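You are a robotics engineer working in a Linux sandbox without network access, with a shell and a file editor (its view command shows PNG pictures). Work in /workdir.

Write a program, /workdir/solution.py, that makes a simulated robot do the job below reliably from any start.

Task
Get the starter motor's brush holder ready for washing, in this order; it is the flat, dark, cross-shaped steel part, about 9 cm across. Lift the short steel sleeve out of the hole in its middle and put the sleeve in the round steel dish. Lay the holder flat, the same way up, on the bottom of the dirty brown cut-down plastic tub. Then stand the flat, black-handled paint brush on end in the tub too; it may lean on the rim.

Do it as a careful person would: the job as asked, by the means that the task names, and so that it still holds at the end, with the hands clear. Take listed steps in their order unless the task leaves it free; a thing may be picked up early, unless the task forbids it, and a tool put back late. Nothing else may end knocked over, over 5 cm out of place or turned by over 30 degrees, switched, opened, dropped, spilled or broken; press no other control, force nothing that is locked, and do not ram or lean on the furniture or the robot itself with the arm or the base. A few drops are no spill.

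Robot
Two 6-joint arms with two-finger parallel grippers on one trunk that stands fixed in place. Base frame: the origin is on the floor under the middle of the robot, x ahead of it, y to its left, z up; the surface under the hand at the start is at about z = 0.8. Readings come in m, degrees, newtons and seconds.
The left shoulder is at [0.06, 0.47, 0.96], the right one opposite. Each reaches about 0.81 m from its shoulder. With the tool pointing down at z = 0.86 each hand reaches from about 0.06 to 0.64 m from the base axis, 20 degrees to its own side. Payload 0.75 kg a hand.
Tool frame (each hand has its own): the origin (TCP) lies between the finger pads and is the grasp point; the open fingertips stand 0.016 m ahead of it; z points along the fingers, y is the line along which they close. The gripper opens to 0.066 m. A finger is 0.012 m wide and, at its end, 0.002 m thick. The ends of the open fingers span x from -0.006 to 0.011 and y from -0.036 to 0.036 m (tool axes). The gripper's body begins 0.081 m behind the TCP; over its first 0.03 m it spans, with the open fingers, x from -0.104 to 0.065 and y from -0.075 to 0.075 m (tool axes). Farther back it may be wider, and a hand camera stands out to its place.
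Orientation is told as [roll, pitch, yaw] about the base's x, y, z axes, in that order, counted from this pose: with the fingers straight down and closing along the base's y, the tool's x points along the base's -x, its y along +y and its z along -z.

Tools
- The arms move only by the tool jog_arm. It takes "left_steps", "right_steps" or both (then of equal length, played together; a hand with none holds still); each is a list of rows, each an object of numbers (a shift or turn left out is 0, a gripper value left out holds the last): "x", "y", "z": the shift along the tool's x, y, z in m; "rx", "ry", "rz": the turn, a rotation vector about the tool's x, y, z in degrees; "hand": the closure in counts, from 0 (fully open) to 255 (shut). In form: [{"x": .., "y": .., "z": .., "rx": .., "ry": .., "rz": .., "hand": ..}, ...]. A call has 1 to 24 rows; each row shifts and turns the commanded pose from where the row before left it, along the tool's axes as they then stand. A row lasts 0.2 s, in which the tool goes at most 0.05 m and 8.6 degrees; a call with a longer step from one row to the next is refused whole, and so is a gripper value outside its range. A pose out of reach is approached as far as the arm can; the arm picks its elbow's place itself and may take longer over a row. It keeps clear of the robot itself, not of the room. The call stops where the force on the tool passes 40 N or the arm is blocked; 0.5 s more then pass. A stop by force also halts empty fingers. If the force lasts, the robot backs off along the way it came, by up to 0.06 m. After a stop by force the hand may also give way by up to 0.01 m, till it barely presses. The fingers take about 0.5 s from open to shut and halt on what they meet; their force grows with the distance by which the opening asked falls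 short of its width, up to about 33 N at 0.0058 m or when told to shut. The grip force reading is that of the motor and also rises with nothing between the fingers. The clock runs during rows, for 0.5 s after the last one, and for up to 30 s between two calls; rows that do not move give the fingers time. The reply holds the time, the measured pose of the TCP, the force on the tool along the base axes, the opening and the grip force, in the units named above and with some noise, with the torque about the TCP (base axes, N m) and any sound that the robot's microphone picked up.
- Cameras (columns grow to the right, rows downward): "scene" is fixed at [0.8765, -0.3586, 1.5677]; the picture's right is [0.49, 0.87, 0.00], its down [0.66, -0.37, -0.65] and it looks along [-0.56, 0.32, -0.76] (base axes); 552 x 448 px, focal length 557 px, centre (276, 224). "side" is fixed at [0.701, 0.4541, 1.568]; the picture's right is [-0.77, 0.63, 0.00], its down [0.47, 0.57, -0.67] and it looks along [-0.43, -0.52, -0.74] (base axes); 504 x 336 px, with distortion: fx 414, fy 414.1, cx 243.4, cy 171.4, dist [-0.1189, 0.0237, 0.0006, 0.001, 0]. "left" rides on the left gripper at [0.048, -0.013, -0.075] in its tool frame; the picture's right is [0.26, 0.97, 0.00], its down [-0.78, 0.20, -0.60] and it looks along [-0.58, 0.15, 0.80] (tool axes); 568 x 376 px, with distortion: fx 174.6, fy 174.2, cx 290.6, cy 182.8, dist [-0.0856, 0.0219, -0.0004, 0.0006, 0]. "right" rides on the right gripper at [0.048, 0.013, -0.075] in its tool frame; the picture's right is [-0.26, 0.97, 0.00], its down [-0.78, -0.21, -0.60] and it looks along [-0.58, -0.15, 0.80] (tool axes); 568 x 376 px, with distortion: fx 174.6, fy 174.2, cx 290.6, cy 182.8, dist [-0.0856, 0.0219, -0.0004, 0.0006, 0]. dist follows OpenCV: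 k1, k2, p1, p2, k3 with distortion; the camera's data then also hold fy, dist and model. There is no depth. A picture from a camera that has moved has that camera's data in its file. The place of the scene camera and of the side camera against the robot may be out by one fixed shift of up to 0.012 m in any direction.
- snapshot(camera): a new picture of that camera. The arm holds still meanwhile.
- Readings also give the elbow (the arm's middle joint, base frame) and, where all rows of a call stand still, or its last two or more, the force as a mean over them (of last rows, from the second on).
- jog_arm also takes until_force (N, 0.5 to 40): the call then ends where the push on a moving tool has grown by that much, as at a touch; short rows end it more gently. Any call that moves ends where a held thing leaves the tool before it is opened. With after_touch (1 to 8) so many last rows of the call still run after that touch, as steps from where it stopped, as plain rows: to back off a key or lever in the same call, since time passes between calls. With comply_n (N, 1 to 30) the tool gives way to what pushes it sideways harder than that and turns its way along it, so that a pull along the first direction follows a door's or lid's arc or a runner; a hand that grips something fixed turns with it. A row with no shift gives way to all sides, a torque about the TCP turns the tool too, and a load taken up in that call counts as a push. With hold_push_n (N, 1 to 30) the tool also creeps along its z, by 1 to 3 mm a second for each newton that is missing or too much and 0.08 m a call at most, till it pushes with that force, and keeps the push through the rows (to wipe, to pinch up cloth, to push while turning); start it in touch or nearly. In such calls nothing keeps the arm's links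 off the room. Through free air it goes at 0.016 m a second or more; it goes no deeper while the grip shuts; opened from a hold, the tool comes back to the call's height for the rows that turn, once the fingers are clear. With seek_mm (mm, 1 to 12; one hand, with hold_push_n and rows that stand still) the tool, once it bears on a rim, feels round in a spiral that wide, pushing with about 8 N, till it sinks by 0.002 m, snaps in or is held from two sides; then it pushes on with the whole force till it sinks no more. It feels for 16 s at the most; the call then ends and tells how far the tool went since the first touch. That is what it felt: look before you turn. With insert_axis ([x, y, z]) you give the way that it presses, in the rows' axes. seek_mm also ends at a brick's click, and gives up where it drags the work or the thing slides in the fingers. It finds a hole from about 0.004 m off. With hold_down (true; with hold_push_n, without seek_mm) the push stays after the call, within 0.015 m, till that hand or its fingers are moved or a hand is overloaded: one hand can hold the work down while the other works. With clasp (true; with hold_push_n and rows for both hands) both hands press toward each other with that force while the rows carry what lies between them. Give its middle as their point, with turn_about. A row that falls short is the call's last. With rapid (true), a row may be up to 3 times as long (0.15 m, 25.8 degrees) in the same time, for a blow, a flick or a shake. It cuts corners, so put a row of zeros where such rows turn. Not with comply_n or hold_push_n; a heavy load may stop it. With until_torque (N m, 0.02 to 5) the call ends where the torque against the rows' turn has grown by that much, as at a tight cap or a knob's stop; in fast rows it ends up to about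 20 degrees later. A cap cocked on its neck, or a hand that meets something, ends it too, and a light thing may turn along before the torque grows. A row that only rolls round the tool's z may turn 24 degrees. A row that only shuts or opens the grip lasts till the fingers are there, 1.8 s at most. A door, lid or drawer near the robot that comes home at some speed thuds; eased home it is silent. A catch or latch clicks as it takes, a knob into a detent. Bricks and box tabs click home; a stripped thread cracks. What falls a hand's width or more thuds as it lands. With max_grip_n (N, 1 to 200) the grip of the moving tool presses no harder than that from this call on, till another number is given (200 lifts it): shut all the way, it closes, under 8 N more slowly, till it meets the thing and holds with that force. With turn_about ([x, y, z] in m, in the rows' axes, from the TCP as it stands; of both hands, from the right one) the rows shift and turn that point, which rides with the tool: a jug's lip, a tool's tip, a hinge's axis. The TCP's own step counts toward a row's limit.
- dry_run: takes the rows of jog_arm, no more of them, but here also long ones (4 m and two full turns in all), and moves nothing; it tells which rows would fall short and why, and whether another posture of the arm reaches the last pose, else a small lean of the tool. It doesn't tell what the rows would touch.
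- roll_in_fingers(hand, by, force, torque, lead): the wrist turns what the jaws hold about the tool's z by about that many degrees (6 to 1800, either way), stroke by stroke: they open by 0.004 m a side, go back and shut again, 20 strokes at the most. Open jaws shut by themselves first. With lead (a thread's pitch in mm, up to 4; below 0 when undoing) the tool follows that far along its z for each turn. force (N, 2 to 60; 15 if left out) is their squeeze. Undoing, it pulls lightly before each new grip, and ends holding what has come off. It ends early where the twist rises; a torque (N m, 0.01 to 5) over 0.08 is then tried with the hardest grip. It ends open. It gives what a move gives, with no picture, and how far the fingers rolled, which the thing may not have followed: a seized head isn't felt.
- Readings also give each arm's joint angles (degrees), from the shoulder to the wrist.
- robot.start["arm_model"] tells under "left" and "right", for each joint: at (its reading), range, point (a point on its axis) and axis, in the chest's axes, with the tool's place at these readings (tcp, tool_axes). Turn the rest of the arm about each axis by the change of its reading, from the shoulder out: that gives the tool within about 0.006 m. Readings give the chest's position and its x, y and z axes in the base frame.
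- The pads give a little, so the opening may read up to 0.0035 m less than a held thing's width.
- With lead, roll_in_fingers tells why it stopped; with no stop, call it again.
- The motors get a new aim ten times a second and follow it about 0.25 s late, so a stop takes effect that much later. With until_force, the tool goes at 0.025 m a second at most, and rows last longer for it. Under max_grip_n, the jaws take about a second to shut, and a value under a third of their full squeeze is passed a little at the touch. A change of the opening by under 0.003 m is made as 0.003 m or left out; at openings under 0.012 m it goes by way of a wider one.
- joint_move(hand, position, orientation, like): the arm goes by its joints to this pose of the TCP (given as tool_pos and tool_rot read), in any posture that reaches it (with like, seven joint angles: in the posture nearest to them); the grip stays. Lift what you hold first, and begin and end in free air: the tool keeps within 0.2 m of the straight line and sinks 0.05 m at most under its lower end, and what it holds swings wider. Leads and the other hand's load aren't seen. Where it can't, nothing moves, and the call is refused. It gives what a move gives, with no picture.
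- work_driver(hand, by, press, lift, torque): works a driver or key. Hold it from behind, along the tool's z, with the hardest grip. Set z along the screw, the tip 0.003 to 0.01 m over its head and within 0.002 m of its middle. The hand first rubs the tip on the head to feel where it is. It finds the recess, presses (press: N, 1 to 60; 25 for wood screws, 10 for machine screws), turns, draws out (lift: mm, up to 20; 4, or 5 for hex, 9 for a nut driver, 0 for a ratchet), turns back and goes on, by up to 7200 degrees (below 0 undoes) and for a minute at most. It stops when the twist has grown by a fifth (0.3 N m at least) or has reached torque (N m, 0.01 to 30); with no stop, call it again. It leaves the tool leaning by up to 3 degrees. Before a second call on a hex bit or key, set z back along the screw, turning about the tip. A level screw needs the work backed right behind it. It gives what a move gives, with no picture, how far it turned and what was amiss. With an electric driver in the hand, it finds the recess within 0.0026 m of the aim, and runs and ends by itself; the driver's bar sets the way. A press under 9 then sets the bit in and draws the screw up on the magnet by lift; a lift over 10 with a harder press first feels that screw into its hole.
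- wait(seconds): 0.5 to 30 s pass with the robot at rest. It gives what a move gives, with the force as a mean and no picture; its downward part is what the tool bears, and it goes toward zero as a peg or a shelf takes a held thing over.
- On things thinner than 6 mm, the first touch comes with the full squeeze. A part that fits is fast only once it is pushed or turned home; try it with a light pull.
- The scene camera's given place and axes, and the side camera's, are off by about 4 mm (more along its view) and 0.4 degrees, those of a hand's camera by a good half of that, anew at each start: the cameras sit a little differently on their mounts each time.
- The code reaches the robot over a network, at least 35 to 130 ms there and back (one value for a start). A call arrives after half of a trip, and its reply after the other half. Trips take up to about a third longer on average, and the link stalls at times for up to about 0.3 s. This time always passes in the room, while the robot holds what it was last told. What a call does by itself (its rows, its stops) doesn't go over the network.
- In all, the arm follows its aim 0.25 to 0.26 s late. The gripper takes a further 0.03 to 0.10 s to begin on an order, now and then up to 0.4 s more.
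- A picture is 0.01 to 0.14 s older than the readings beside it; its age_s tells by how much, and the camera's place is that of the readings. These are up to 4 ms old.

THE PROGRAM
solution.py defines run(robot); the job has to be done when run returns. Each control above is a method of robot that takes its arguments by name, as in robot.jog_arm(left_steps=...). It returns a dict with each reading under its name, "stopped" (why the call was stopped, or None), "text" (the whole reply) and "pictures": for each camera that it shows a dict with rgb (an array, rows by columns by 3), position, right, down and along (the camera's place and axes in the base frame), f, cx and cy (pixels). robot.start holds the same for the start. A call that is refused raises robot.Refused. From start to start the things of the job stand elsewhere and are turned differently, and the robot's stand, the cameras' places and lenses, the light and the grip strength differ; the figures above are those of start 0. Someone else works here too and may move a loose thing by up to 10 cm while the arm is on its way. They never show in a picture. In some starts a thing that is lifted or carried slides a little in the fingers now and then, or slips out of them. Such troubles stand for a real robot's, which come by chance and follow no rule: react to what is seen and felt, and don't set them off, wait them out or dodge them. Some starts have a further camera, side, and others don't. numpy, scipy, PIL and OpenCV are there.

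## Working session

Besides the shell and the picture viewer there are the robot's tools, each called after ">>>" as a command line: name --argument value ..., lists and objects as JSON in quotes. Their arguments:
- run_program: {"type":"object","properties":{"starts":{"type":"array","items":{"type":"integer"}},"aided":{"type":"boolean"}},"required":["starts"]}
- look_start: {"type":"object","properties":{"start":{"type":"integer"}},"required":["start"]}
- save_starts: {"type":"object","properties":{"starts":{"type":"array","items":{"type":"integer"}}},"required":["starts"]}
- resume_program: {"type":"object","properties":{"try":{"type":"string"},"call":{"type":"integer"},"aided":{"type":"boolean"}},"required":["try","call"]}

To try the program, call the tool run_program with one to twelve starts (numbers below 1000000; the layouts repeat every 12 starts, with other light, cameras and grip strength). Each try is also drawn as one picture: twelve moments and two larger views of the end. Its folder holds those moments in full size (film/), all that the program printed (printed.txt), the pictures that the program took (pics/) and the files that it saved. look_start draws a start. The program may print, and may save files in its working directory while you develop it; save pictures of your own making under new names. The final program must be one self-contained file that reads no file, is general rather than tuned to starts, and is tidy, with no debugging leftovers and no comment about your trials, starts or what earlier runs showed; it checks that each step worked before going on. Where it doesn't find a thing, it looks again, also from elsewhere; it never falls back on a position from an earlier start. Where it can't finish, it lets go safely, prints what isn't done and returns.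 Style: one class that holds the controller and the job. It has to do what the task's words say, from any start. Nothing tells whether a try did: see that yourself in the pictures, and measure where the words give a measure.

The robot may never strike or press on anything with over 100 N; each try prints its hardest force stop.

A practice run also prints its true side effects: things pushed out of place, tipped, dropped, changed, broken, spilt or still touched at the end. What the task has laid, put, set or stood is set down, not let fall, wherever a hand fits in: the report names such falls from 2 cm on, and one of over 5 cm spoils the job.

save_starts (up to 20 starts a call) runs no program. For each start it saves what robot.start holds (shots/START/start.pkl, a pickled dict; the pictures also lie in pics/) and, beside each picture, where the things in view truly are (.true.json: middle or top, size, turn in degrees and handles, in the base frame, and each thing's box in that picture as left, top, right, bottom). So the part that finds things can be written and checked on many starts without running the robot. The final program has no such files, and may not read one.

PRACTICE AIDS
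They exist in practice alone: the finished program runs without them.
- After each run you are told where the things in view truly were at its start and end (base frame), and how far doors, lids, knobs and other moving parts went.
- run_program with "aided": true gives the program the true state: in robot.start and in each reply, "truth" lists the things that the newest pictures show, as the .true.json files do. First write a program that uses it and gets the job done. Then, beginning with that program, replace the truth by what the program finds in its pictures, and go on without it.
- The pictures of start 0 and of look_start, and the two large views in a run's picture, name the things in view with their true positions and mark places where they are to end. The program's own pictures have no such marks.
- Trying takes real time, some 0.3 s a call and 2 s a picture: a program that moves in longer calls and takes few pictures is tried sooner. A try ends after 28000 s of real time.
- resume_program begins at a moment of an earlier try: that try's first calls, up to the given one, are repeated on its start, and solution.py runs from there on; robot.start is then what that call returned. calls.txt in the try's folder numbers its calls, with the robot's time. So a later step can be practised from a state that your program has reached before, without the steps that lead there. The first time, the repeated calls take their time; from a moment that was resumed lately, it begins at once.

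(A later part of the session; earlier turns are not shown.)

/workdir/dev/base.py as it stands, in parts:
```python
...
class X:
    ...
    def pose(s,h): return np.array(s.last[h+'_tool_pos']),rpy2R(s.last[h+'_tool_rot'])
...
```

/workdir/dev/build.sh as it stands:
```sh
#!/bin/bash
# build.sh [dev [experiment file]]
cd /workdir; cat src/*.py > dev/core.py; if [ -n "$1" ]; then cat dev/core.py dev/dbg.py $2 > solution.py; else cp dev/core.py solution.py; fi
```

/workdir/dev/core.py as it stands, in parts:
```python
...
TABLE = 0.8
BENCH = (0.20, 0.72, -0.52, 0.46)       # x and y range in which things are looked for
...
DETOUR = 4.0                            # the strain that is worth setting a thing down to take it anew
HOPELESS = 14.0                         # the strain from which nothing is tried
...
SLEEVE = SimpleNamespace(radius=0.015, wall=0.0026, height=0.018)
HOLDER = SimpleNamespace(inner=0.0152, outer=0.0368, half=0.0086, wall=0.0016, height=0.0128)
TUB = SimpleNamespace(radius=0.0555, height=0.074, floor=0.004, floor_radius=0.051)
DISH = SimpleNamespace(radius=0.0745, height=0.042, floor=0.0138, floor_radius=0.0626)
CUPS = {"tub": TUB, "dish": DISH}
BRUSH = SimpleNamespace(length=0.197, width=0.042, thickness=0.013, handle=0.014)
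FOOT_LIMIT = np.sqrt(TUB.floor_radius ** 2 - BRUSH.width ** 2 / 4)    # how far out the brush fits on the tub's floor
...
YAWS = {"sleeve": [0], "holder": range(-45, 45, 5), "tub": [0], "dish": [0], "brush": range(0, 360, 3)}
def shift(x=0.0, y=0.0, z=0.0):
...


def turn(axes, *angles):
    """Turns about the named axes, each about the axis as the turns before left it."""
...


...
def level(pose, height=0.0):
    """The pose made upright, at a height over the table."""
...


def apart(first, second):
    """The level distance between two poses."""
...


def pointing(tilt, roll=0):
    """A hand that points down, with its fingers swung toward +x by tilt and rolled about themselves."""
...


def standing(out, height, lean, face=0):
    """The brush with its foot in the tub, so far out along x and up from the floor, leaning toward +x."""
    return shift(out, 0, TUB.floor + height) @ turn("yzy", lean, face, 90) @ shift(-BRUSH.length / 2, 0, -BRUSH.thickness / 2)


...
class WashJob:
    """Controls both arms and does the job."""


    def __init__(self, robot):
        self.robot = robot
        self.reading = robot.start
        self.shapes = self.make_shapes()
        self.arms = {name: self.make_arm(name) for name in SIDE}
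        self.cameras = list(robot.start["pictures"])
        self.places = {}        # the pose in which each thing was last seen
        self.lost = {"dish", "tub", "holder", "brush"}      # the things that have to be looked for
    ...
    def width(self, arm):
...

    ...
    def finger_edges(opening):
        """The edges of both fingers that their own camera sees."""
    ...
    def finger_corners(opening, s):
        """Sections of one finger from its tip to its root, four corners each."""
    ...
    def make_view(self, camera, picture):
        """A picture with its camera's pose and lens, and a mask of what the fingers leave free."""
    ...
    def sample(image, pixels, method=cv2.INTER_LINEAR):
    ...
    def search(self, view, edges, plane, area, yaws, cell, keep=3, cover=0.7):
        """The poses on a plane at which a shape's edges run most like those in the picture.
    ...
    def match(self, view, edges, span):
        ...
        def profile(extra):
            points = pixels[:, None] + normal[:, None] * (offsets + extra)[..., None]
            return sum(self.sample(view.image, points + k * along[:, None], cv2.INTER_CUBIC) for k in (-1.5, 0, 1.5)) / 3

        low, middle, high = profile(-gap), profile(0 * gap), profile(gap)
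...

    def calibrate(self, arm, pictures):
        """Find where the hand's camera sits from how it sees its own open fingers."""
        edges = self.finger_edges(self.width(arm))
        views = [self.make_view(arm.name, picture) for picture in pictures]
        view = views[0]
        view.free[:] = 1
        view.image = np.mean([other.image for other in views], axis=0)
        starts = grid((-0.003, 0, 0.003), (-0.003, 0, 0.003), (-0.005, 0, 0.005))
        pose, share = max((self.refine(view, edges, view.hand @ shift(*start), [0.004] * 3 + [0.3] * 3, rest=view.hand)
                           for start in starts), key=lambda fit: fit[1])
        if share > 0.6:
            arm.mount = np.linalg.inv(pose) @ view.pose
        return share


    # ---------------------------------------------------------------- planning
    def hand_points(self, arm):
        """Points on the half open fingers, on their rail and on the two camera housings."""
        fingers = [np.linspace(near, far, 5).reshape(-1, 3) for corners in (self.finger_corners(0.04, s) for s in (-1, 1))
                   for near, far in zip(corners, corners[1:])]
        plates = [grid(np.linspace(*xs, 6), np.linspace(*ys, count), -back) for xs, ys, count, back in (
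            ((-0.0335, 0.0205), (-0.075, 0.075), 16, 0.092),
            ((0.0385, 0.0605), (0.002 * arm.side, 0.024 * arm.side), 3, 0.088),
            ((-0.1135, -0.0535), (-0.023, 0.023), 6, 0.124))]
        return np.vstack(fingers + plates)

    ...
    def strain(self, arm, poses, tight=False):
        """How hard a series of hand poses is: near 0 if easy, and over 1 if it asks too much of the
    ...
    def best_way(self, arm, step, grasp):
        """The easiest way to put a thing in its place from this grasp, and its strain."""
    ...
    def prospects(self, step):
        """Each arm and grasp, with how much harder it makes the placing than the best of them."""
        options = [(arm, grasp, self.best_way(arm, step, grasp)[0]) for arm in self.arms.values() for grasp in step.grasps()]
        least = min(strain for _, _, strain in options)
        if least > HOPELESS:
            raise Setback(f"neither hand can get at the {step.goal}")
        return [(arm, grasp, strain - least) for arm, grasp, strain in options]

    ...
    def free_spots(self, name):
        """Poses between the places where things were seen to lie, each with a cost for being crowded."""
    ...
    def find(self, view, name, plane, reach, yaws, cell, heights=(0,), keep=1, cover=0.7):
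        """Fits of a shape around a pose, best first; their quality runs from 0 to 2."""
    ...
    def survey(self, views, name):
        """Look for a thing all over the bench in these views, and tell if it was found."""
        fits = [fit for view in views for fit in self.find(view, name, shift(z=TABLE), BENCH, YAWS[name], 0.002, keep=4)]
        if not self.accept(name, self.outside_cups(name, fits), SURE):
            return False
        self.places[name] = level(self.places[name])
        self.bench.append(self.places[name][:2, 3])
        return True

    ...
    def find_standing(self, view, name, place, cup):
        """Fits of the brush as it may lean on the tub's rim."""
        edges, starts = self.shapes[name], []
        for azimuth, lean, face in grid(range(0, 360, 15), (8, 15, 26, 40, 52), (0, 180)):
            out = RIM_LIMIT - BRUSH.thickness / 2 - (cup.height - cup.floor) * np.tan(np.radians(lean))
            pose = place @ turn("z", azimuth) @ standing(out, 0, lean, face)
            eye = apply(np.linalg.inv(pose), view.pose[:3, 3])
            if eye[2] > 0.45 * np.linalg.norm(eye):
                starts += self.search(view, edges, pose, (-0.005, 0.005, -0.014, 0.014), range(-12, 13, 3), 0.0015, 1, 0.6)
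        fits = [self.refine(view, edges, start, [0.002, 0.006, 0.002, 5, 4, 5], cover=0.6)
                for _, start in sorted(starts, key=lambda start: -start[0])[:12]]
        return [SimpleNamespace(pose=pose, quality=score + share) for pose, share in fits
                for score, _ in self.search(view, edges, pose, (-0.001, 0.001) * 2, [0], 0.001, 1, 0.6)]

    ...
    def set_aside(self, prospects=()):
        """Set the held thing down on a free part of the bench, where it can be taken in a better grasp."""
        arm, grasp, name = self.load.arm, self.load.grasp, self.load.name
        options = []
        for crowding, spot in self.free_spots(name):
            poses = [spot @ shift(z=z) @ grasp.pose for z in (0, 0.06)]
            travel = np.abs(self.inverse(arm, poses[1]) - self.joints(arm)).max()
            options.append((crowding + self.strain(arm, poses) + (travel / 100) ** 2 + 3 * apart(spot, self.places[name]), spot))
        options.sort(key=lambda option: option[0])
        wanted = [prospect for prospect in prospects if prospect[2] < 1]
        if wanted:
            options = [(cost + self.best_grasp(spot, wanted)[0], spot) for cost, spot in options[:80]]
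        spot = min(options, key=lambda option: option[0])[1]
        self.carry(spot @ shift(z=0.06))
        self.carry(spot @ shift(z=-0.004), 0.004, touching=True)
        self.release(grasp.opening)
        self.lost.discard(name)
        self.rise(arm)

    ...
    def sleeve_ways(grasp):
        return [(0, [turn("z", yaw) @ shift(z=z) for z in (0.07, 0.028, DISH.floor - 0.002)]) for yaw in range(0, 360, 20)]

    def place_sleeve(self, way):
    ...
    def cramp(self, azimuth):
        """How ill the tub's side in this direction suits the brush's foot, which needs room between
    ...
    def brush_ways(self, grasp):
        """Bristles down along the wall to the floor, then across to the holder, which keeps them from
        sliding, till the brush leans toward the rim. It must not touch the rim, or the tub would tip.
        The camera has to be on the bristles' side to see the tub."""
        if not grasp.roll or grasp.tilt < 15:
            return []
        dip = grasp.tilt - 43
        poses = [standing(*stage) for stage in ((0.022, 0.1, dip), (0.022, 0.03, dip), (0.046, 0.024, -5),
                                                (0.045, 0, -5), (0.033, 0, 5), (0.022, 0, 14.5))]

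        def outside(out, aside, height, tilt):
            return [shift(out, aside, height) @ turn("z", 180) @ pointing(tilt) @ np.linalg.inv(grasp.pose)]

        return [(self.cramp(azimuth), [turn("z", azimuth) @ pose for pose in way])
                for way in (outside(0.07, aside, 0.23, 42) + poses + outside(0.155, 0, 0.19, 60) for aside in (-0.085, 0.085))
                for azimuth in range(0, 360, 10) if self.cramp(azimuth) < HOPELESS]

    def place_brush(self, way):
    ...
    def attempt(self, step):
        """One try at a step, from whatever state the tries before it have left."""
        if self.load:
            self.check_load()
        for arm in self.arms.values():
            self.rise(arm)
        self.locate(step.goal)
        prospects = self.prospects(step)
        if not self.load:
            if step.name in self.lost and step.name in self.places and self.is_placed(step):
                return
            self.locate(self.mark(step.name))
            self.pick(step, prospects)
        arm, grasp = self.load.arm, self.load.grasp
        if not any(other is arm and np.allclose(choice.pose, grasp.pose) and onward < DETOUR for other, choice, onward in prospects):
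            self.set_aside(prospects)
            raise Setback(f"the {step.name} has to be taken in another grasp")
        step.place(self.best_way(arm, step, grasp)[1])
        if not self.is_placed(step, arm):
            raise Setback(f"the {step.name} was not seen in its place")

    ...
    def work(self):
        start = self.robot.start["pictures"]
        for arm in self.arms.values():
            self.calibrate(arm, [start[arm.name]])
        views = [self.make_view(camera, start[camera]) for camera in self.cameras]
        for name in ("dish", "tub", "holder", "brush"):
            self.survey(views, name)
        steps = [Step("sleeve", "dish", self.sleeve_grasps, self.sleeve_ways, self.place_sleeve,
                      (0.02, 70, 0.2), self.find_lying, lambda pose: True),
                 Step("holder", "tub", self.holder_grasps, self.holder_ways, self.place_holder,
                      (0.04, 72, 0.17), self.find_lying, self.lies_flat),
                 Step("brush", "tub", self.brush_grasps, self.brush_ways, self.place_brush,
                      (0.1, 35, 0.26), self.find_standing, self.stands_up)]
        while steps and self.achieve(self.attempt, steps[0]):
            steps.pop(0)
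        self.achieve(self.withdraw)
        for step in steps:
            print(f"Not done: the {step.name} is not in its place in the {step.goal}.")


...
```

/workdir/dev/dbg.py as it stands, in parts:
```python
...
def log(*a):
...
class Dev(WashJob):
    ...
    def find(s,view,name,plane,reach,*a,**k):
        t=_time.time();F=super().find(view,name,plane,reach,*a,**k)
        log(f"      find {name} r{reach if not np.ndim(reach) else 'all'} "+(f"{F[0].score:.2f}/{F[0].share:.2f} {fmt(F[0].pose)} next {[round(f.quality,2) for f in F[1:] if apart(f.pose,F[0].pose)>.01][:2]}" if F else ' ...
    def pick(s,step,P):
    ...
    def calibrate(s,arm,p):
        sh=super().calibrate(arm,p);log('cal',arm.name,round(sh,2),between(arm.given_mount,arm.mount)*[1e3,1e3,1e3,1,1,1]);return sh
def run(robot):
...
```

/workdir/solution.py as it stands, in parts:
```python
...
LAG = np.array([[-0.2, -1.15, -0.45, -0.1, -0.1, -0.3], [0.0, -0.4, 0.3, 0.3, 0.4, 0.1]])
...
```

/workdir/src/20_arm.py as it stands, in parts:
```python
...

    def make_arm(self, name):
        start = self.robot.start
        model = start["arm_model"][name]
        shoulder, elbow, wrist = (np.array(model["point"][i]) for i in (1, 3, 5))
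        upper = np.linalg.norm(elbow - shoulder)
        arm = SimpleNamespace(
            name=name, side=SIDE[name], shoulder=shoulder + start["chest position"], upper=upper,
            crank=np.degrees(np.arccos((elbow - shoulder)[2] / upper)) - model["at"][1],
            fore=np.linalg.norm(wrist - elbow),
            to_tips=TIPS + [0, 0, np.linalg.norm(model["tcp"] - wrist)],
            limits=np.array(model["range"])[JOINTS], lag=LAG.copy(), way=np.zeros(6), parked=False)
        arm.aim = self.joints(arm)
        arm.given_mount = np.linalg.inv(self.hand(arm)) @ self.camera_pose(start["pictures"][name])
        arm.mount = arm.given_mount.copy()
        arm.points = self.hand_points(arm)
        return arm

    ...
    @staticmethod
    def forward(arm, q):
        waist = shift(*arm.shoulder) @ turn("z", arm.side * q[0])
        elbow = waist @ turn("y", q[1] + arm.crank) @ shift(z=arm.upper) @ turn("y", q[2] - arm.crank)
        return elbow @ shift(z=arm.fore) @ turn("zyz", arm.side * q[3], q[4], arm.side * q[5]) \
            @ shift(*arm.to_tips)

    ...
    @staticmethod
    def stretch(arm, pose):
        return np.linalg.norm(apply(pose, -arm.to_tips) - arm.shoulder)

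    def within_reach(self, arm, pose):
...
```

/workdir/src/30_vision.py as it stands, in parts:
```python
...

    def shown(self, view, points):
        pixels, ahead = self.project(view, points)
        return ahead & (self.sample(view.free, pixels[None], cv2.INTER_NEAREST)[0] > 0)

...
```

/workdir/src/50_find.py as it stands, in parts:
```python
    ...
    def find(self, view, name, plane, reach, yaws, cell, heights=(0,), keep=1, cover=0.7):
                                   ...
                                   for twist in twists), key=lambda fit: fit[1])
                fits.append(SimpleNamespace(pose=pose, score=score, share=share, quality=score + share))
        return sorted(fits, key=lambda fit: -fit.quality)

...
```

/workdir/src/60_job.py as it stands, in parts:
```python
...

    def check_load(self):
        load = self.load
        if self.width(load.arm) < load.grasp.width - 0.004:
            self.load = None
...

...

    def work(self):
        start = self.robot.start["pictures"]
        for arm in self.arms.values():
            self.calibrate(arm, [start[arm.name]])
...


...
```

```bash
cd /workdir && cp -r src /tmp/src_before_tidy && python - <<'E'
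import re
def sub(f,a,b):
    p='src/'+f;s=open(p).read();assert s.count(a)==1,(f,a,s.count(a));open(p,'w').write(s.replace(a,b))
sub('00_head.py','HOLDER = SimpleNamespace(inner=0.0152, outer','HOLDER = SimpleNamespace(outer')
sub('00_head.py',', thickness=0.013, handle=0.014)',', thickness=0.013)')
sub('00_head.py','''    return shift(out, 0, TUB.floor + height) @ turn("yzy", lean, face, 90) @ shift(-BRUSH.length / 2, 0, -BRUSH.thickness / 2)
''','''    foot = shift(out, 0, TUB.floor + height) @ turn("yzy", lean, face, 90)
    return foot @ shift(-BRUSH.length / 2, 0, -BRUSH.thickness / 2)
''')
sub('00_head.py','''    """Controls both arms and does the job."""

''','''    """Controls both arms and does the job."""
''')
sub('30_vision.py','''            return sum(self.sample(view.image, points + k * along[:, None], cv2.INTER_CUBIC) for k in (-1.5, 0, 1.5)) / 3
''','''            return np.mean([self.sample(view.image, points + k * along[:, None], cv2.INTER_CUBIC)
                            for k in (-1.5, 0, 1.5)], axis=0)
''')
sub('30_vision.py','''    def calibrate(self, arm, pictures):
        """Find where the hand's camera sits from how it sees its own open fingers."""
        edges = self.finger_edges(self.width(arm))
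        views = [self.make_view(arm.name, picture) for picture in pictures]
        view = views[0]
        view.free[:] = 1
        view.image = np.mean([other.image for other in views], axis=0)
''','''    def calibrate(self, arm, picture):
        """Find where the hand's camera sits from how it sees its own open fingers."""
        edges = self.finger_edges(self.width(arm))
        view = self.make_view(arm.name, picture)
        view.free[:] = 1
''')
sub('30_vision.py','''            arm.mount = np.linalg.inv(pose) @ view.pose
        return share

''','''            arm.mount = np.linalg.inv(pose) @ view.pose
''')
sub('60_job.py','self.calibrate(arm, [start[arm.name]])','self.calibrate(arm, start[arm.name])')
sub('40_plan.py','''        fingers = [np.linspace(near, far, 5).reshape(-1, 3) for corners in (self.finger_corners(0.04, s) for s in (-1, 1))
                   for near, far in zip(corners, corners[1:])]
''','''        sections = [self.finger_corners(0.04, s) for s in (-1, 1)]
        fingers = [np.linspace(corners[:-1], corners[1:], 5).reshape(-1, 3) for corners in sections]
''')
sub('40_plan.py','''        options = [(arm, grasp, self.best_way(arm, step, grasp)[0]) for arm in self.arms.values() for grasp in step.grasps()]
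''','''        options = [(arm, grasp, self.best_way(arm, step, grasp)[0])
                   for arm in self.arms.values() for grasp in step.grasps()]
''')
sub('50_find.py','''        fits = [fit for view in views for fit in self.find(view, name, shift(z=TABLE), BENCH, YAWS[name], 0.002, keep=4)]
''','''        fits = [fit for view in views
                for fit in self.find(view, name, shift(z=TABLE), BENCH, YAWS[name], 0.002, keep=4)]
''')
sub('50_find.py','''        edges, starts = self.shapes[name], []
        for azimuth''','''        edges, area, starts = self.shapes[name], (-0.005, 0.005, -0.014, 0.014), []
        for azimuth''')
sub('50_find.py','''self.search(view, edges, pose, (-0.005, 0.005, -0.014, 0.014), range(-12, 13, 3), 0.0015, 1, 0.6)''','''self.search(view, edges, pose, area, range(-12, 13, 3), 0.0015, keep=1, cover=0.6)''')
sub('50_find.py','''(-0.001, 0.001) * 2, [0], 0.001, 1, 0.6)]''','''(-0.001, 0.001) * 2, [0], 0.001, keep=1, cover=0.6)]''')
sub('60_job.py','''        for crowding, spot in self.free_spots(name):
''','''        for crowding, spot in self.free_spots(name) or [(0, level(self.places[name]))]:
''')
sub('60_job.py','''            options.append((crowding + self.strain(arm, poses) + (travel / 100) ** 2 + 3 * apart(spot, self.places[name]), spot))
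''','''            detour = (travel / 100) ** 2 + 3 * apart(spot, self.places[name])
            options.append((crowding + self.strain(arm, poses) + detour, spot))
''')
sub('60_job.py','''        return [(0, [turn("z", yaw) @ shift(z=z) for z in (0.07, 0.028, DISH.floor - 0.002)]) for yaw in range(0, 360, 20)]
''','''        """Straight down into the middle of the dish, with the hand on any side."""
        heights = (0.07, 0.028, DISH.floor - 0.002)
        return [(0, [turn("z", yaw) @ shift(z=z) for z in heights]) for yaw in range(0, 360, 20)]
''')
sub('60_job.py','''        return [(self.cramp(azimuth), [turn("z", azimuth) @ pose for pose in way])
                for way in (outside(0.07, aside, 0.23, 42) + poses + outside(0.155, 0, 0.19, 60) for aside in (-0.085, 0.085))
                for azimuth in range(0, 360, 10) if self.cramp(azimuth) < HOPELESS]
''','''        ways = [[outside(0.07, aside, 0.23, 42), *poses, outside(0.155, 0, 0.19, 60)] for aside in (-0.085, 0.085)]
        return [(self.cramp(azimuth), [turn("z", azimuth) @ pose for pose in way])
                for way in ways for azimuth in range(0, 360, 10) if self.cramp(azimuth) < HOPELESS]
''')
sub('60_job.py','''            return [shift(out, aside, height) @ turn("z", 180) @ pointing(tilt) @ np.linalg.inv(grasp.pose)]
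''','''            return shift(out, aside, height) @ turn("z", 180) @ pointing(tilt) @ np.linalg.inv(grasp.pose)
''')
sub('60_job.py','''        if not any(other is arm and np.allclose(choice.pose, grasp.pose) and onward < DETOUR for other, choice, onward in prospects):
''','''        if not any(other is arm and np.allclose(choice.pose, grasp.pose) and onward < DETOUR
                   for other, choice, onward in prospects):
''')
s=open('dev/dbg.py').read()
s=s.replace("sh=super().calibrate(arm,p);log('cal',arm.name,round(sh,2),","super().calibrate(arm,p);log('cal',arm.name,").replace("1,1,1]);return sh","1,1,1])")
open('dev/dbg.py','w').write(s)
E
dev/build.sh dev; for f in src/*.py; do awk -v f=$f 'length>120{print f":"FNR":"length}' $f; done
python - <<'E'
import ast,re
s=open('/workdir/dev/core.py').read();t=ast.parse(s)
print(len(s.splitlines()))
names=[n.name for n in ast.walk(t) if isinstance(n,(ast.FunctionDef,ast.ClassDef))]+[x.id for n in t.body if isinstance(n,ast.Assign) for tg in n.targets for x in ast.walk(tg) if isinstance(x,ast.Name)]+[a.asname or a.name for n in t.body if isinstance(n,(ast.Import,ast.ImportFrom)) for a in n.names]
print([n for n in names if len(re.findall(r'\b'+n+r'\b',s))<2])
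kw={k.arg for n in ast.walk(t) if isinstance(n,ast.Call) and getattr(n.func,'id','')=='SimpleNamespace' for k in n.keywords}
print([k for k in kw if not re.search(r'\.'+k+r'\b',s)])
print('nodoc',[n.name for n in ast.walk(t) if isinstance(n,ast.FunctionDef) and not ast.get_docstring(n)])
print([i for i,l in enumerate(s.splitlines()) if not l.strip() and not s.splitlines()[i-1].strip() and s.splitlines()[i+1].startswith(' ')])
E
```

```text
1043
['__init__']
['score', 'share', 'way']
nodoc ['shift', 'apply', 'bearing', 'wrap', 'grid', 'ring', 'placed', 'run', '__init__', 'call', 'make_arm', 'joints', 'width', 'forward', 'stretch', 'camera_pose', 'look', 'sample', 'shown', 'cups', 'outside_cups', 'check_load', 'release', 'place_sleeve', 'place_holder', 'lies_flat', 'place_brush', 'stands_up', 'work', 'profile', 'cost', 'seen_around', 'outside', 'inner', 'outer']
[]
```

```bash
cd /workdir && python - <<'E'
def sub(f,a,b):
    p='src/'+f;s=open(p).read();assert s.count(a)==1,(f,a,s.count(a));open(p,'w').write(s.replace(a,b))
sub('50_find.py','SimpleNamespace(pose=pose, score=score, share=share, quality=score + share))','SimpleNamespace(pose=pose, quality=score + share))')
sub('20_arm.py',' lag=LAG.copy(), way=np.zeros(6), parked=False)',' lag=LAG.copy(), parked=False)')
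sub('20_arm.py','''    def make_arm(self, name):
''','''    def make_arm(self, name):
        """An arm's measures and limits, the aim of its joints and the mount of its camera."""
''')
sub('20_arm.py','''    def forward(arm, q):
''','''    def forward(arm, q):
        """The hand pose for these joint angles."""
''')
sub('20_arm.py','''    def stretch(arm, pose):
''','''    def stretch(arm, pose):
        """How far the wrist is from the shoulder at a hand pose."""
''')
sub('30_vision.py','''    def shown(self, view, points):
''','''    def shown(self, view, points):
        """Which points lie in the unmasked part of a view."""
''')
sub('60_job.py','''    def check_load(self):
''','''    def check_load(self):
        """It is a setback if the fingers have closed farther than the held thing would let them."""
''')
sub('60_job.py','''    def work(self):
''','''    def work(self):
        """Find the things, take the steps in their order, and tell what could not be done."""
''')
s=open('dev/dbg.py').read()
s=s.replace("{F[0].score:.2f}/{F[0].share:.2f}","{F[0].quality:.2f}")
open('dev/dbg.py','w').write(s)
E
grep -n "arm.way" src/*; dev/build.sh; python -c "import solution"; wc -l solution.py; grep -n "truth\|open(\|pickle\|start 0\|trial" solution.py
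```

```text
1049 solution.py
```

>>> run_program --starts '[100,101,102,103,104,105,106,107,108,109,110,111]'

```text
start 100: the program ran to its end; ended at 157 s after 77 calls; force stops 0; side effects: none; picture: runs/021_start100/film.png
truly, at the start (base frame, m): keeper sleeve middle [0.41, 0.0, 0.809], turned -90.0 degrees; dish top [0.383, 0.245, 0.814], turned 50.0 degrees; brush holder middle [0.41, 0.0, 0.806], turned -90.0 degrees; wash tub top [0.55, 0.02, 0.804], turned -90.0 degrees; paint brush middle [0.496, -0.145, 0.806], turned -24.0 degrees; cut-down tub middle [0.55, 0.02, 0.837], turned -90.0 degrees; steel parts dish middle [0.383, 0.245, 0.821], turned 50.0 degrees; scrap of emery cloth middle [0.662, -0.165, 0.806], its own corners [[0.646, -0.122, 0.805], [0.642, -0.207, 0.807], [0.679, -0.208, 0.806], [0.682, -0.124, 0.807]], 94% lying open
truly, at the end (base frame, m): keeper sleeve middle [0.386, 0.244, 0.823], turned -57.0 degrees; dish top [0.383, 0.245, 0.814], turned 50.0 degrees; brush holder middle [0.56, 0.013, 0.81], turned -121.0 degrees; wash tub top [0.548, 0.018, 0.804], turned -87.0 degrees; paint brush middle [0.5, 0.002, 0.901], turned 16.0 degrees; cut-down tub middle [0.548, 0.018, 0.837], turned -87.0 degrees; steel parts dish middle [0.383, 0.245, 0.821], turned 50.0 degrees
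truly, parts that move: centre plate turns from 0 (shut) to 360 (open) degrees: 0 at the start, 0 to 0 on the way, 0 at the end; shift fork turns from 0 (shut) to 22 (open) degrees: -0 at the start, -0 to -0 on the way, -0 at the end; drive pinion slides from 0 (shut) to 15 (open) mm: -0 at the start, -0 to -0 on the way, -0 at the end; tester switch turns from -18 (shut) to 18 (open) degrees: -17.9 at the start, -17.9 to -17.9 on the way, -17.9 at the end; spring coil slides from 0 (shut) to 5 (open) mm: 0 at the start, 0 to 0 on the way, 0 at the end

start 101: the program ran to its end; ended at 192 s after 88 calls; force stops 0; side effects: none; picture: runs/021_start101/film.png
truly, at the start (base frame, m): keeper sleeve middle [0.36, -0.1, 0.809], turned -90.0 degrees; dish top [0.352, 0.123, 0.814], turned -78.0 degrees; brush holder middle [0.36, -0.1, 0.806], turned -90.0 degrees; wash tub top [0.5, -0.08, 0.804], turned -90.0 degrees; paint brush middle [0.441, -0.352, 0.806], turned 62.0 degrees; cut-down tub middle [0.5, -0.08, 0.837], turned -90.0 degrees; steel parts dish middle [0.352, 0.123, 0.821], turned -78.0 degrees; taped carton middle [0.655, -0.037, 0.818], turned -89.0 degrees
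truly, at the end (base frame, m): keeper sleeve middle [0.349, 0.123, 0.823], turned -78.0 degrees; dish top [0.352, 0.123, 0.814], turned -78.0 degrees; brush holder middle [0.508, -0.065, 0.81], turned -78.0 degrees; wash tub top [0.501, -0.077, 0.804], turned -87.0 degrees; paint brush middle [0.486, -0.126, 0.88], turned 78.0 degrees; cut-down tub middle [0.501, -0.077, 0.837], turned -87.0 degrees; steel parts dish middle [0.352, 0.123, 0.821], turned -78.0 degrees; carbon brush middle [0.628, -0.358, 0.811], turned -80.0 degrees; scrap of emery cloth middle [0.612, -0.265, 0.806], its own corners [[0.596, -0.222, 0.805], [0.592, -0.307, 0.807], [0.629, -0.308, 0.806], [0.632, -0.224, 0.807]], 94% lying open; carbon brush middle [0.64, -0.322, 0.811], turned 10.0 degrees
truly, parts that move: centre plate turns from 0 (shut) to 360 (open) degrees: 0 at the start, 0 to 0 on the way, 0 at the end; shift fork turns from 0 (shut) to 22 (open) degrees: -0 at the start, -0 to -0 on the way, -0 at the end; drive pinion slides from 0 (shut) to 15 (open) mm: -0 at the start, -0 to -0 on the way, -0 at the end; spring coil slides from 0 (shut) to 5 (open) mm: 0 at the start, 0 to 0 on the way, 0 at the end; spray trigger turns from 0 (shut) to 16 (open) degrees: -0 at the start, -0 to -0 on the way, -0 at the end; tester switch turns from -18 (shut) to 18 (open) degrees: -17.9 at the start, -17.9 to -17.9 on the way, -17.9 at the end
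Setback: the brush was not seen in its place.
Setback: neither hand can get at the brush.
Setback: neither hand can get at the brush.
Setback: neither hand can get at the brush.
Setback: neither hand can get at the brush.
Setback: neither hand can get at the brush.
Setback: neither hand can get at the brush.
Setback: neither hand can get at the brush.
Not done: the brush is not in its place in the tub.

start 102: the program ran to its end; ended at 194 s after 96 calls; force stops 0; side effects: none; picture: runs/021_start102/film.png
truly, at the start (base frame, m): keeper sleeve middle [0.36, -0.05, 0.809], turned -90.0 degrees; dish top [0.34, 0.155, 0.814], turned 54.0 degrees; brush holder middle [0.36, -0.05, 0.806], turned -90.0 degrees; wash tub top [0.5, -0.03, 0.804], turned -90.0 degrees; paint brush middle [0.361, -0.272, 0.806], turned 32.0 degrees; cut-down tub middle [0.5, -0.03, 0.837], turned -90.0 degrees; steel parts dish middle [0.34, 0.155, 0.821], turned 54.0 degrees; scrap of emery cloth middle [0.612, -0.215, 0.806], its own corners [[0.596, -0.172, 0.805], [0.592, -0.257, 0.807], [0.629, -0.258, 0.806], [0.632, -0.174, 0.807]], 94% lying open; carbon brush middle [0.628, -0.308, 0.811], turned -80.0 degrees; carbon brush middle [0.64, -0.272, 0.811], turned 10.0 degrees; starter armature middle [0.691, -0.11, 0.834], turned -131.0 degrees; solenoid plunger middle [0.672, -0.205, 0.813], turned -80.0 degrees; shift fork middle [0.717, -0.088, 0.868], turned to -0.0 degrees (shut 0.0, open 22.0); centre plate middle [0.707, -0.091, 0.839], turned to 0.0 degrees (shut 0.0, open 360.0); taped carton middle [0.655, 0.013, 0.818], turned -89.0 degrees; rubber ring middle [0.722, -0.183, 0.806], turned -90.0 degrees
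truly, at the end (base frame, m): keeper sleeve middle [0.342, 0.154, 0.823], turned -81.0 degrees; dish top [0.34, 0.155, 0.814], turned 54.0 degrees; brush holder middle [0.504, -0.036, 0.81], turned -67.0 degrees; wash tub top [0.494, -0.044, 0.804], turned -88.0 degrees; paint brush middle [0.473, -0.09, 0.901], turned 75.0 degrees; cut-down tub middle [0.494, -0.044, 0.837], turned -88.0 degrees; steel parts dish middle [0.34, 0.155, 0.821], turned 54.0 degrees; tester switch middle [0.618, 0.482, 0.824], turned to -17.9 degrees (shut -18.0, open 18.0); carbon brush middle [0.628, -0.308, 0.811], turned -80.0 degrees; scrap of emery cloth middle [0.612, -0.215, 0.806], its own corners [[0.596, -0.172, 0.805], [0.592, -0.257, 0.807], [0.629, -0.258, 0.806], [0.632, -0.174, 0.807]], 94% lying open
truly, parts that move: shift fork turns from 0 (shut) to 22 (open) degrees: -0 at the start, -0 to -0 on the way, -0 at the end; centre plate turns from 0 (shut) to 360 (open) degrees: 0 at the start, 0 to 0 on the way, 0 at the end; drive pinion slides from 0 (shut) to 15 (open) mm: -0 at the start, -0 to -0 on the way, -0 at the end; spring coil slides from 0 (shut) to 5 (open) mm: 0 at the start, 0 to 0 on the way, 0 at the end; tester switch turns from -18 (shut) to 18 (open) degrees: -17.9 at the start, -17.9 to -17.9 on the way, -17.9 at the end
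Setback: the brush has to be taken in another grasp.

start 103: the program ran to its end; ended at 156 s after 81 calls; force stops 0; side effects: none; picture: runs/021_start103/film.png
truly, at the start (base frame, m): keeper sleeve middle [0.36, -0.1, 0.809], turned -90.0 degrees; dish top [0.393, 0.114, 0.814], turned 24.0 degrees; brush holder middle [0.36, -0.1, 0.806], turned -90.0 degrees; wash tub top [0.5, -0.08, 0.804], turned -90.0 degrees; paint brush middle [0.372, -0.276, 0.806], turned -81.0 degrees; cut-down tub middle [0.5, -0.08, 0.837], turned -90.0 degrees; steel parts dish middle [0.393, 0.114, 0.821], turned 24.0 degrees; scrap of emery cloth middle [0.612, -0.265, 0.806], its own corners [[0.596, -0.222, 0.805], [0.592, -0.307, 0.807], [0.629, -0.308, 0.806], [0.632, -0.224, 0.807]], 94% lying open; taped carton middle [0.655, -0.037, 0.818], turned -89.0 degrees
truly, at the end (base frame, m): keeper sleeve middle [0.394, 0.113, 0.823], turned -73.0 degrees; dish top [0.393, 0.114, 0.814], turned 24.0 degrees; brush holder middle [0.509, -0.061, 0.81], turned -82.0 degrees; wash tub top [0.5, -0.073, 0.804], turned -95.0 degrees; paint brush middle [0.478, -0.12, 0.898], turned 84.0 degrees; cut-down tub middle [0.5, -0.073, 0.837], turned -95.0 degrees; steel parts dish middle [0.393, 0.114, 0.821], turned 24.0 degrees; scrap of emery cloth middle [0.612, -0.265, 0.806], its own corners [[0.596, -0.222, 0.805], [0.592, -0.307, 0.807], [0.629, -0.308, 0.806], [0.632, -0.224, 0.807]], 94% lying open
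truly, parts that move: centre plate turns from 0 (shut) to 360 (open) degrees: 0 at the start, 0 to 0 on the way, 0 at the end; shift fork turns from 0 (shut) to 22 (open) degrees: -0 at the start, -0 to -0 on the way, -0 at the end; drive pinion slides from 0 (shut) to 15 (open) mm: -0 at the start, -0 to -0 on the way, -0 at the end; spring coil slides from 0 (shut) to 5 (open) mm: 0 at the start, 0 to 0 on the way, 0 at the end; tester switch turns from -18 (shut) to 18 (open) degrees: -17.9 at the start, -17.9 to -17.9 on the way, -17.9 at the end
Setback: the holder has been moved.

start 104: the program ran to its end; ended at 214 s after 103 calls; force stops 0; side effects: none; picture: runs/021_start104/film.png
truly, at the start (base frame, m): keeper sleeve middle [0.46, 0.0, 0.809], turned -90.0 degrees; dish top [0.525, 0.21, 0.814], turned -122.0 degrees; brush holder middle [0.46, 0.0, 0.806], turned -90.0 degrees; wash tub top [0.584, -0.056, 0.804], turned -9.0 degrees; paint brush middle [0.469, -0.268, 0.806], turned -174.0 degrees; cut-down tub middle [0.584, -0.056, 0.837], turned -9.0 degrees; steel parts dish middle [0.525, 0.21, 0.821], turned -122.0 degrees
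truly, at the end (base frame, m): keeper sleeve middle [0.525, 0.209, 0.823], turned -56.0 degrees; dish top [0.525, 0.21, 0.814], turned -122.0 degrees; brush holder middle [0.583, -0.041, 0.81], turned -137.0 degrees; wash tub top [0.577, -0.05, 0.804], turned -10.0 degrees; paint brush middle [0.522, -0.051, 0.905], turned 23.0 degrees; cut-down tub middle [0.577, -0.05, 0.837], turned -10.0 degrees; steel parts dish middle [0.525, 0.21, 0.821], turned -122.0 degrees
truly, parts that move: centre plate turns from 0 (shut) to 360 (open) degrees: 0 at the start, 0 to 0 on the way, 0 at the end; shift fork turns from 0 (shut) to 22 (open) degrees: -0 at the start, -0 to -0 on the way, -0 at the end; drive pinion slides from 0 (shut) to 15 (open) mm: -0 at the start, -0 to -0 on the way, -0 at the end; tester switch turns from -18 (shut) to 18 (open) degrees: -17.9 at the start, -17.9 to -17.9 on the way, -17.9 at the end; spring coil slides from 0 (shut) to 5 (open) mm: 0 at the start, 0 to 0 on the way, 0 at the end
Setback: the holder has been moved.
Setback: the holder has to be taken in another grasp.

start 105: the program ran to its end; ended at 151 s after 77 calls; force stops 0; side effects: none; picture: runs/021_start105/film.png
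truly, at the start (base frame, m): keeper sleeve middle [0.41, -0.05, 0.809], turned -90.0 degrees; dish top [0.517, 0.22, 0.814], turned -38.0 degrees; brush holder middle [0.41, -0.05, 0.806], turned -90.0 degrees; wash tub top [0.55, -0.03, 0.804], turned -90.0 degrees; paint brush middle [0.432, -0.306, 0.806], turned -42.0 degrees; cut-down tub middle [0.55, -0.03, 0.837], turned -90.0 degrees; steel parts dish middle [0.517, 0.22, 0.821], turned -38.0 degrees
truly, at the end (base frame, m): keeper sleeve middle [0.516, 0.218, 0.823], turned -59.0 degrees; dish top [0.517, 0.22, 0.814], turned -38.0 degrees; brush holder middle [0.549, -0.017, 0.81], turned -62.0 degrees; wash tub top [0.545, -0.031, 0.804], turned -88.0 degrees; paint brush middle [0.527, -0.079, 0.9], turned 86.0 degrees; cut-down tub middle [0.545, -0.031, 0.837], turned -88.0 degrees; steel parts dish middle [0.517, 0.22, 0.821], turned -38.0 degrees
truly, parts that move: centre plate turns from 0 (shut) to 360 (open) degrees: 0 at the start, 0 to 0 on the way, 0 at the end; shift fork turns from 0 (shut) to 22 (open) degrees: -0 at the start, -0 to -0 on the way, -0 at the end; drive pinion slides from 0 (shut) to 15 (open) mm: -0 at the start, -0 to -0 on the way, -0 at the end; tester switch turns from -18 (shut) to 18 (open) degrees: -17.9 at the start, -17.9 to -17.9 on the way, -17.9 at the end; spring coil slides from 0 (shut) to 5 (open) mm: 0 at the start, 0 to 0 on the way, 0 at the end; spray trigger turns from 0 (shut) to 16 (open) degrees: -0 at the start, -0 to -0 on the way, -0 at the end

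start 106: the program ran to its end; ended at 169 s after 81 calls; force stops 0; side effects: none; picture: runs/021_start106/film.png
truly, at the start (base frame, m): keeper sleeve middle [0.41, -0.05, 0.809], turned -90.0 degrees; dish top [0.448, 0.187, 0.814], turned 129.0 degrees; brush holder middle [0.41, -0.05, 0.806], turned -90.0 degrees; paint brush middle [0.419, -0.274, 0.806], turned 32.0 degrees; cut-down tub middle [0.518, -0.106, 0.837], turned 1.0 degrees; steel parts dish middle [0.448, 0.187, 0.821], turned 129.0 degrees; scrap of emery cloth middle [0.662, -0.215, 0.806], its own corners [[0.646, -0.172, 0.805], [0.642, -0.257, 0.807], [0.679, -0.258, 0.806], [0.682, -0.174, 0.807]], 94% lying open; carbon brush middle [0.678, -0.308, 0.811], turned -80.0 degrees; carbon brush middle [0.69, -0.272, 0.811], turned 10.0 degrees
truly, at the end (base frame, m): keeper sleeve middle [0.448, 0.185, 0.823], turned -60.0 degrees; dish top [0.448, 0.187, 0.814], turned 129.0 degrees; brush holder middle [0.507, -0.109, 0.81], turned -83.0 degrees; paint brush middle [0.469, -0.162, 0.899], turned 69.0 degrees; cut-down tub middle [0.497, -0.119, 0.837], turned -5.0 degrees; steel parts dish middle [0.448, 0.187, 0.821], turned 129.0 degrees
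truly, parts that move: centre plate turns from 0 (shut) to 360 (open) degrees: 0 at the start, 0 to 0 on the way, 0 at the end; shift fork turns from 0 (shut) to 22 (open) degrees: -0 at the start, -0 to -0 on the way, -0 at the end; drive pinion slides from 0 (shut) to 15 (open) mm: -0 at the start, -0 to -0 on the way, -0 at the end; spring coil slides from 0 (shut) to 5 (open) mm: 0 at the start, 0 to 0 on the way, 0 at the end

start 107: the program ran to its end; ended at 164 s after 83 calls; force stops 0; side effects: none; picture: runs/021_start107/film.png
truly, at the start (base frame, m): keeper sleeve middle [0.41, 0.0, 0.809], turned -90.0 degrees; dish top [0.345, 0.269, 0.814], turned 178.0 degrees; brush holder middle [0.41, 0.0, 0.806], turned -90.0 degrees; wash tub top [0.55, 0.02, 0.804], turned -90.0 degrees; paint brush middle [0.386, -0.168, 0.806], turned -55.0 degrees; cut-down tub middle [0.55, 0.02, 0.837], turned -90.0 degrees; steel parts dish middle [0.345, 0.269, 0.821], turned 178.0 degrees
truly, at the end (base frame, m): keeper sleeve middle [0.345, 0.268, 0.823], turned -82.0 degrees; dish top [0.345, 0.269, 0.814], turned 178.0 degrees; brush holder middle [0.554, 0.007, 0.81], turned -119.0 degrees; wash tub top [0.543, 0.013, 0.804], turned -85.0 degrees; paint brush middle [0.496, -0.005, 0.901], turned 20.0 degrees; cut-down tub middle [0.543, 0.013, 0.837], turned -85.0 degrees; steel parts dish middle [0.345, 0.269, 0.821], turned 178.0 degrees
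truly, parts that move: centre plate turns from 0 (shut) to 360 (open) degrees: 0 at the start, 0 to 0 on the way, 0 at the end; shift fork turns from 0 (shut) to 22 (open) degrees: -0 at the start, -0 to -0 on the way, -0 at the end; drive pinion slides from 0 (shut) to 15 (open) mm: -0 at the start, -0 to -0 on the way, -0 at the end; tester switch turns from -18 (shut) to 18 (open) degrees: -17.9 at the start, -17.9 to -17.9 on the way, -17.9 at the end; spring coil slides from 0 (shut) to 5 (open) mm: 0 at the start, 0 to 0 on the way, 0 at the end; spray trigger turns from 0 (shut) to 16 (open) degrees: -0 at the start, -0 to -0 on the way, -0 at the end
Setback: the holder has been moved.

start 108: the program ran to its end; ended at 247 s after 127 calls; force stops 0; side effects: none; picture: runs/021_start108/film.png
truly, at the start (base frame, m): keeper sleeve middle [0.41, -0.05, 0.809], turned -90.0 degrees; dish top [0.421, 0.183, 0.814], turned -64.0 degrees; brush holder middle [0.41, -0.05, 0.806], turned -90.0 degrees; paint brush middle [0.438, -0.294, 0.806], turned -6.0 degrees; cut-down tub middle [0.55, -0.03, 0.837], turned -90.0 degrees; steel parts dish middle [0.421, 0.183, 0.821], turned -64.0 degrees; scrap of emery cloth middle [0.662, -0.215, 0.806], its own corners [[0.646, -0.172, 0.805], [0.642, -0.257, 0.807], [0.679, -0.258, 0.806], [0.682, -0.174, 0.807]], 94% lying open; carbon brush middle [0.678, -0.308, 0.811], turned -80.0 degrees; carbon brush middle [0.69, -0.272, 0.811], turned 10.0 degrees; starter armature middle [0.741, -0.11, 0.834], turned -131.0 degrees; solenoid plunger middle [0.722, -0.205, 0.813], turned -80.0 degrees
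truly, at the end (base frame, m): keeper sleeve middle [0.423, 0.182, 0.823], turned -58.0 degrees; dish top [0.421, 0.183, 0.814], turned -64.0 degrees; brush holder middle [0.558, -0.02, 0.81], turned -68.0 degrees; paint brush middle [0.528, -0.079, 0.9], turned 84.0 degrees; cut-down tub middle [0.549, -0.032, 0.837], turned -89.0 degrees; steel parts dish middle [0.421, 0.183, 0.821], turned -64.0 degrees
truly, parts that move: centre plate turns from 0 (shut) to 360 (open) degrees: 0 at the start, 0 to 0 on the way, 0 at the end; shift fork turns from 0 (shut) to 22 (open) degrees: -0 at the start, -0 to -0 on the way, -0 at the end; drive pinion slides from 0 (shut) to 15 (open) mm: -0 at the start, -0 to -0 on the way, -0 at the end; spring coil slides from 0 (shut) to 5 (open) mm: 0 at the start, 0 to 0 on the way, 0 at the end
Setback: the holder has been moved.
Setback: the holder has been moved.
Setback: the right arm was stopped: stopped in row 6 (right hand): the held thing left the tool; the commanded pose is now the measured one.
Setback: the holder slipped out of the fingers.
Setback: the right arm was stopped: stopped in row 9 (right hand): the held thing left the tool; the commanded pose is now the measured one.
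Setback: the holder slipped out of the fingers.

start 109: the program ran to its end; ended at 165 s after 79 calls; force stops 0; side effects: none; picture: runs/021_start109/film.png
truly, at the start (base frame, m): keeper sleeve middle [0.41, -0.1, 0.809], turned -90.0 degrees; dish top [0.46, 0.146, 0.814], turned -27.0 degrees; brush holder middle [0.41, -0.1, 0.806], turned -90.0 degrees; wash tub top [0.532, -0.088, 0.804], turned -91.0 degrees; paint brush middle [0.525, -0.328, 0.806], turned 136.0 degrees; cut-down tub middle [0.532, -0.088, 0.837], turned -91.0 degrees; steel parts dish middle [0.46, 0.146, 0.821], turned -27.0 degrees; scrap of emery cloth middle [0.662, -0.265, 0.806], its own corners [[0.646, -0.222, 0.805], [0.642, -0.307, 0.807], [0.679, -0.308, 0.806], [0.682, -0.224, 0.807]], 94% lying open; carbon brush middle [0.678, -0.358, 0.811], turned -80.0 degrees; carbon brush middle [0.69, -0.322, 0.811], turned 10.0 degrees; starter armature middle [0.741, -0.16, 0.834], turned -131.0 degrees; solenoid plunger middle [0.722, -0.255, 0.813], turned -80.0 degrees; shift fork middle [0.767, -0.138, 0.868], turned to -0.0 degrees (shut 0.0, open 22.0); centre plate middle [0.757, -0.141, 0.839], turned to 0.0 degrees (shut 0.0, open 360.0)
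truly, at the end (base frame, m): keeper sleeve middle [0.46, 0.145, 0.823], turned -80.0 degrees; dish top [0.46, 0.146, 0.814], turned -27.0 degrees; brush holder middle [0.535, -0.091, 0.81], turned -67.0 degrees; wash tub top [0.527, -0.102, 0.804], turned -92.0 degrees; paint brush middle [0.507, -0.149, 0.9], turned 71.0 degrees; cut-down tub middle [0.527, -0.102, 0.837], turned -92.0 degrees; steel parts dish middle [0.46, 0.146, 0.821], turned -27.0 degrees
truly, parts that move: shift fork turns from 0 (shut) to 22 (open) degrees: -0 at the start, -0 to -0 on the way, -0 at the end; centre plate turns from 0 (shut) to 360 (open) degrees: 0 at the start, 0 to 0 on the way, 0 at the end; drive pinion slides from 0 (shut) to 15 (open) mm: -0 at the start, -0 to -0 on the way, -0 at the end; spring coil slides from 0 (shut) to 5 (open) mm: 0 at the start, 0 to 0 on the way, 0 at the end

start 110: the program ran to its end; ended at 156 s after 81 calls; force stops 0; side effects: none; picture: runs/021_start110/film.png
truly, at the start (base frame, m): keeper sleeve middle [0.36, -0.1, 0.809], turned -90.0 degrees; dish top [0.332, 0.104, 0.814], turned -26.0 degrees; brush holder middle [0.36, -0.1, 0.806], turned -90.0 degrees; wash tub top [0.5, -0.08, 0.804], turned -90.0 degrees; paint brush middle [0.349, -0.359, 0.806], turned 153.0 degrees; cut-down tub middle [0.5, -0.08, 0.837], turned -90.0 degrees; steel parts dish middle [0.332, 0.104, 0.821], turned -26.0 degrees; scrap of emery cloth middle [0.612, -0.265, 0.806], its own corners [[0.596, -0.222, 0.805], [0.592, -0.307, 0.807], [0.629, -0.308, 0.806], [0.632, -0.224, 0.807]], 94% lying open; carbon brush middle [0.628, -0.358, 0.811], turned -80.0 degrees; carbon brush middle [0.64, -0.322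, 0.811], turned 10.0 degrees; solenoid plunger middle [0.672, -0.255, 0.813], turned -80.0 degrees; starter armature middle [0.691, -0.16, 0.834], turned -131.0 degrees; shift fork middle [0.717, -0.138, 0.868], turned to -0.0 degrees (shut 0.0, open 22.0); shaft cap middle [0.734, -0.27, 0.811], turned -90.0 degrees; rubber ring middle [0.722, -0.233, 0.806], turned -90.0 degrees; centre plate middle [0.707, -0.141, 0.839], turned to 0.0 degrees (shut 0.0, open 360.0)
truly, at the end (base frame, m): keeper sleeve middle [0.334, 0.102, 0.823], turned -30.0 degrees; dish top [0.332, 0.104, 0.814], turned -26.0 degrees; brush holder middle [0.516, -0.083, 0.81], turned -70.0 degrees; wash tub top [0.503, -0.083, 0.804], turned -89.0 degrees; paint brush middle [0.454, -0.075, 0.901], turned -14.0 degrees; cut-down tub middle [0.503, -0.083, 0.837], turned -89.0 degrees; steel parts dish middle [0.332, 0.104, 0.821], turned -26.0 degrees; tester switch middle [0.618, 0.432, 0.824], turned to -17.9 degrees (shut -18.0, open 18.0); carbon brush middle [0.628, -0.358, 0.811], turned -80.0 degrees; scrap of emery cloth middle [0.612, -0.265, 0.806], its own corners [[0.596, -0.222, 0.805], [0.592, -0.307, 0.807], [0.629, -0.308, 0.806], [0.632, -0.224, 0.807]], 94% lying open; carbon brush middle [0.64, -0.322, 0.811], turned 10.0 degrees; new carbon brush middle [0.62, 0.57, 0.807], turned -50.0 degrees
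truly, parts that move: shift fork turns from 0 (shut) to 22 (open) degrees: -0 at the start, -0 to -0 on the way, -0 at the end; centre plate turns from 0 (shut) to 360 (open) degrees: 0 at the start, 0 to 0 on the way, 0 at the end; tester switch turns from -18 (shut) to 18 (open) degrees: -17.9 at the start, -17.9 to -17.9 on the way, -17.9 at the end; drive pinion slides from 0 (shut) to 15 (open) mm: -0 at the start, -0 to -0 on the way, -0 at the end; spring coil slides from 0 (shut) to 5 (open) mm: 0 at the start, 0 to 0 on the way, 0 at the end; spray trigger turns from 0 (shut) to 16 (open) degrees: -0 at the start, -0 to -0 on the way, -0 at the end
Setback: the holder has been moved.

start 111: the program ran to its end; ended at 163 s after 83 calls; force stops 0; side effects: none; picture: runs/021_start111/film.png
truly, at the start (base frame, m): keeper sleeve middle [0.36, -0.05, 0.809], turned -90.0 degrees; dish top [0.436, 0.213, 0.814], turned 16.0 degrees; brush holder middle [0.36, -0.05, 0.806], turned -90.0 degrees; wash tub top [0.5, -0.03, 0.804], turned -90.0 degrees; paint brush middle [0.313, -0.278, 0.806], turned -156.0 degrees; cut-down tub middle [0.5, -0.03, 0.837], turned -90.0 degrees; steel parts dish middle [0.436, 0.213, 0.821], turned 16.0 degrees; scrap of emery cloth middle [0.612, -0.215, 0.806], its own corners [[0.596, -0.172, 0.805], [0.592, -0.257, 0.807], [0.629, -0.258, 0.806], [0.632, -0.174, 0.807]], 94% lying open; carbon brush middle [0.64, -0.272, 0.811], turned 10.0 degrees; starter armature middle [0.691, -0.11, 0.834], turned -131.0 degrees; carbon brush middle [0.628, -0.308, 0.811], turned -80.0 degrees; solenoid plunger middle [0.672, -0.205, 0.813], turned -80.0 degrees
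truly, at the end (base frame, m): keeper sleeve middle [0.436, 0.211, 0.823], turned -58.0 degrees; dish top [0.436, 0.213, 0.814], turned 16.0 degrees; brush holder middle [0.505, -0.028, 0.81], turned -60.0 degrees; wash tub top [0.497, -0.039, 0.804], turned -90.0 degrees; paint brush middle [0.487, -0.088, 0.9], turned 75.0 degrees; cut-down tub middle [0.497, -0.039, 0.837], turned -90.0 degrees; steel parts dish middle [0.436, 0.213, 0.821], turned 16.0 degrees; tester switch middle [0.618, 0.482, 0.824], turned to -17.9 degrees (shut -18.0, open 18.0); carbon brush middle [0.628, -0.308, 0.811], turned -80.0 degrees; scrap of emery cloth middle [0.612, -0.215, 0.806], its own corners [[0.596, -0.172, 0.805], [0.592, -0.257, 0.807], [0.629, -0.258, 0.806], [0.632, -0.174, 0.807]], 94% lying open; carbon brush middle [0.64, -0.272, 0.811], turned 10.0 degrees
truly, parts that move: centre plate turns from 0 (shut) to 360 (open) degrees: 0 at the start, 0 to 0 on the way, 0 at the end; shift fork turns from 0 (shut) to 22 (open) degrees: -0 at the start, -0 to -0 on the way, -0 at the end; drive pinion slides from 0 (shut) to 15 (open) mm: -0 at the start, -0 to -0 on the way, -0 at the end; tester switch turns from -18 (shut) to 18 (open) degrees: -17.9 at the start, -17.9 to -17.9 on the way, -17.9 at the end; spring coil slides from 0 (shut) to 5 (open) mm: 0 at the start, 0 to 0 on the way, 0 at the end
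Setback: the holder has been moved.
```

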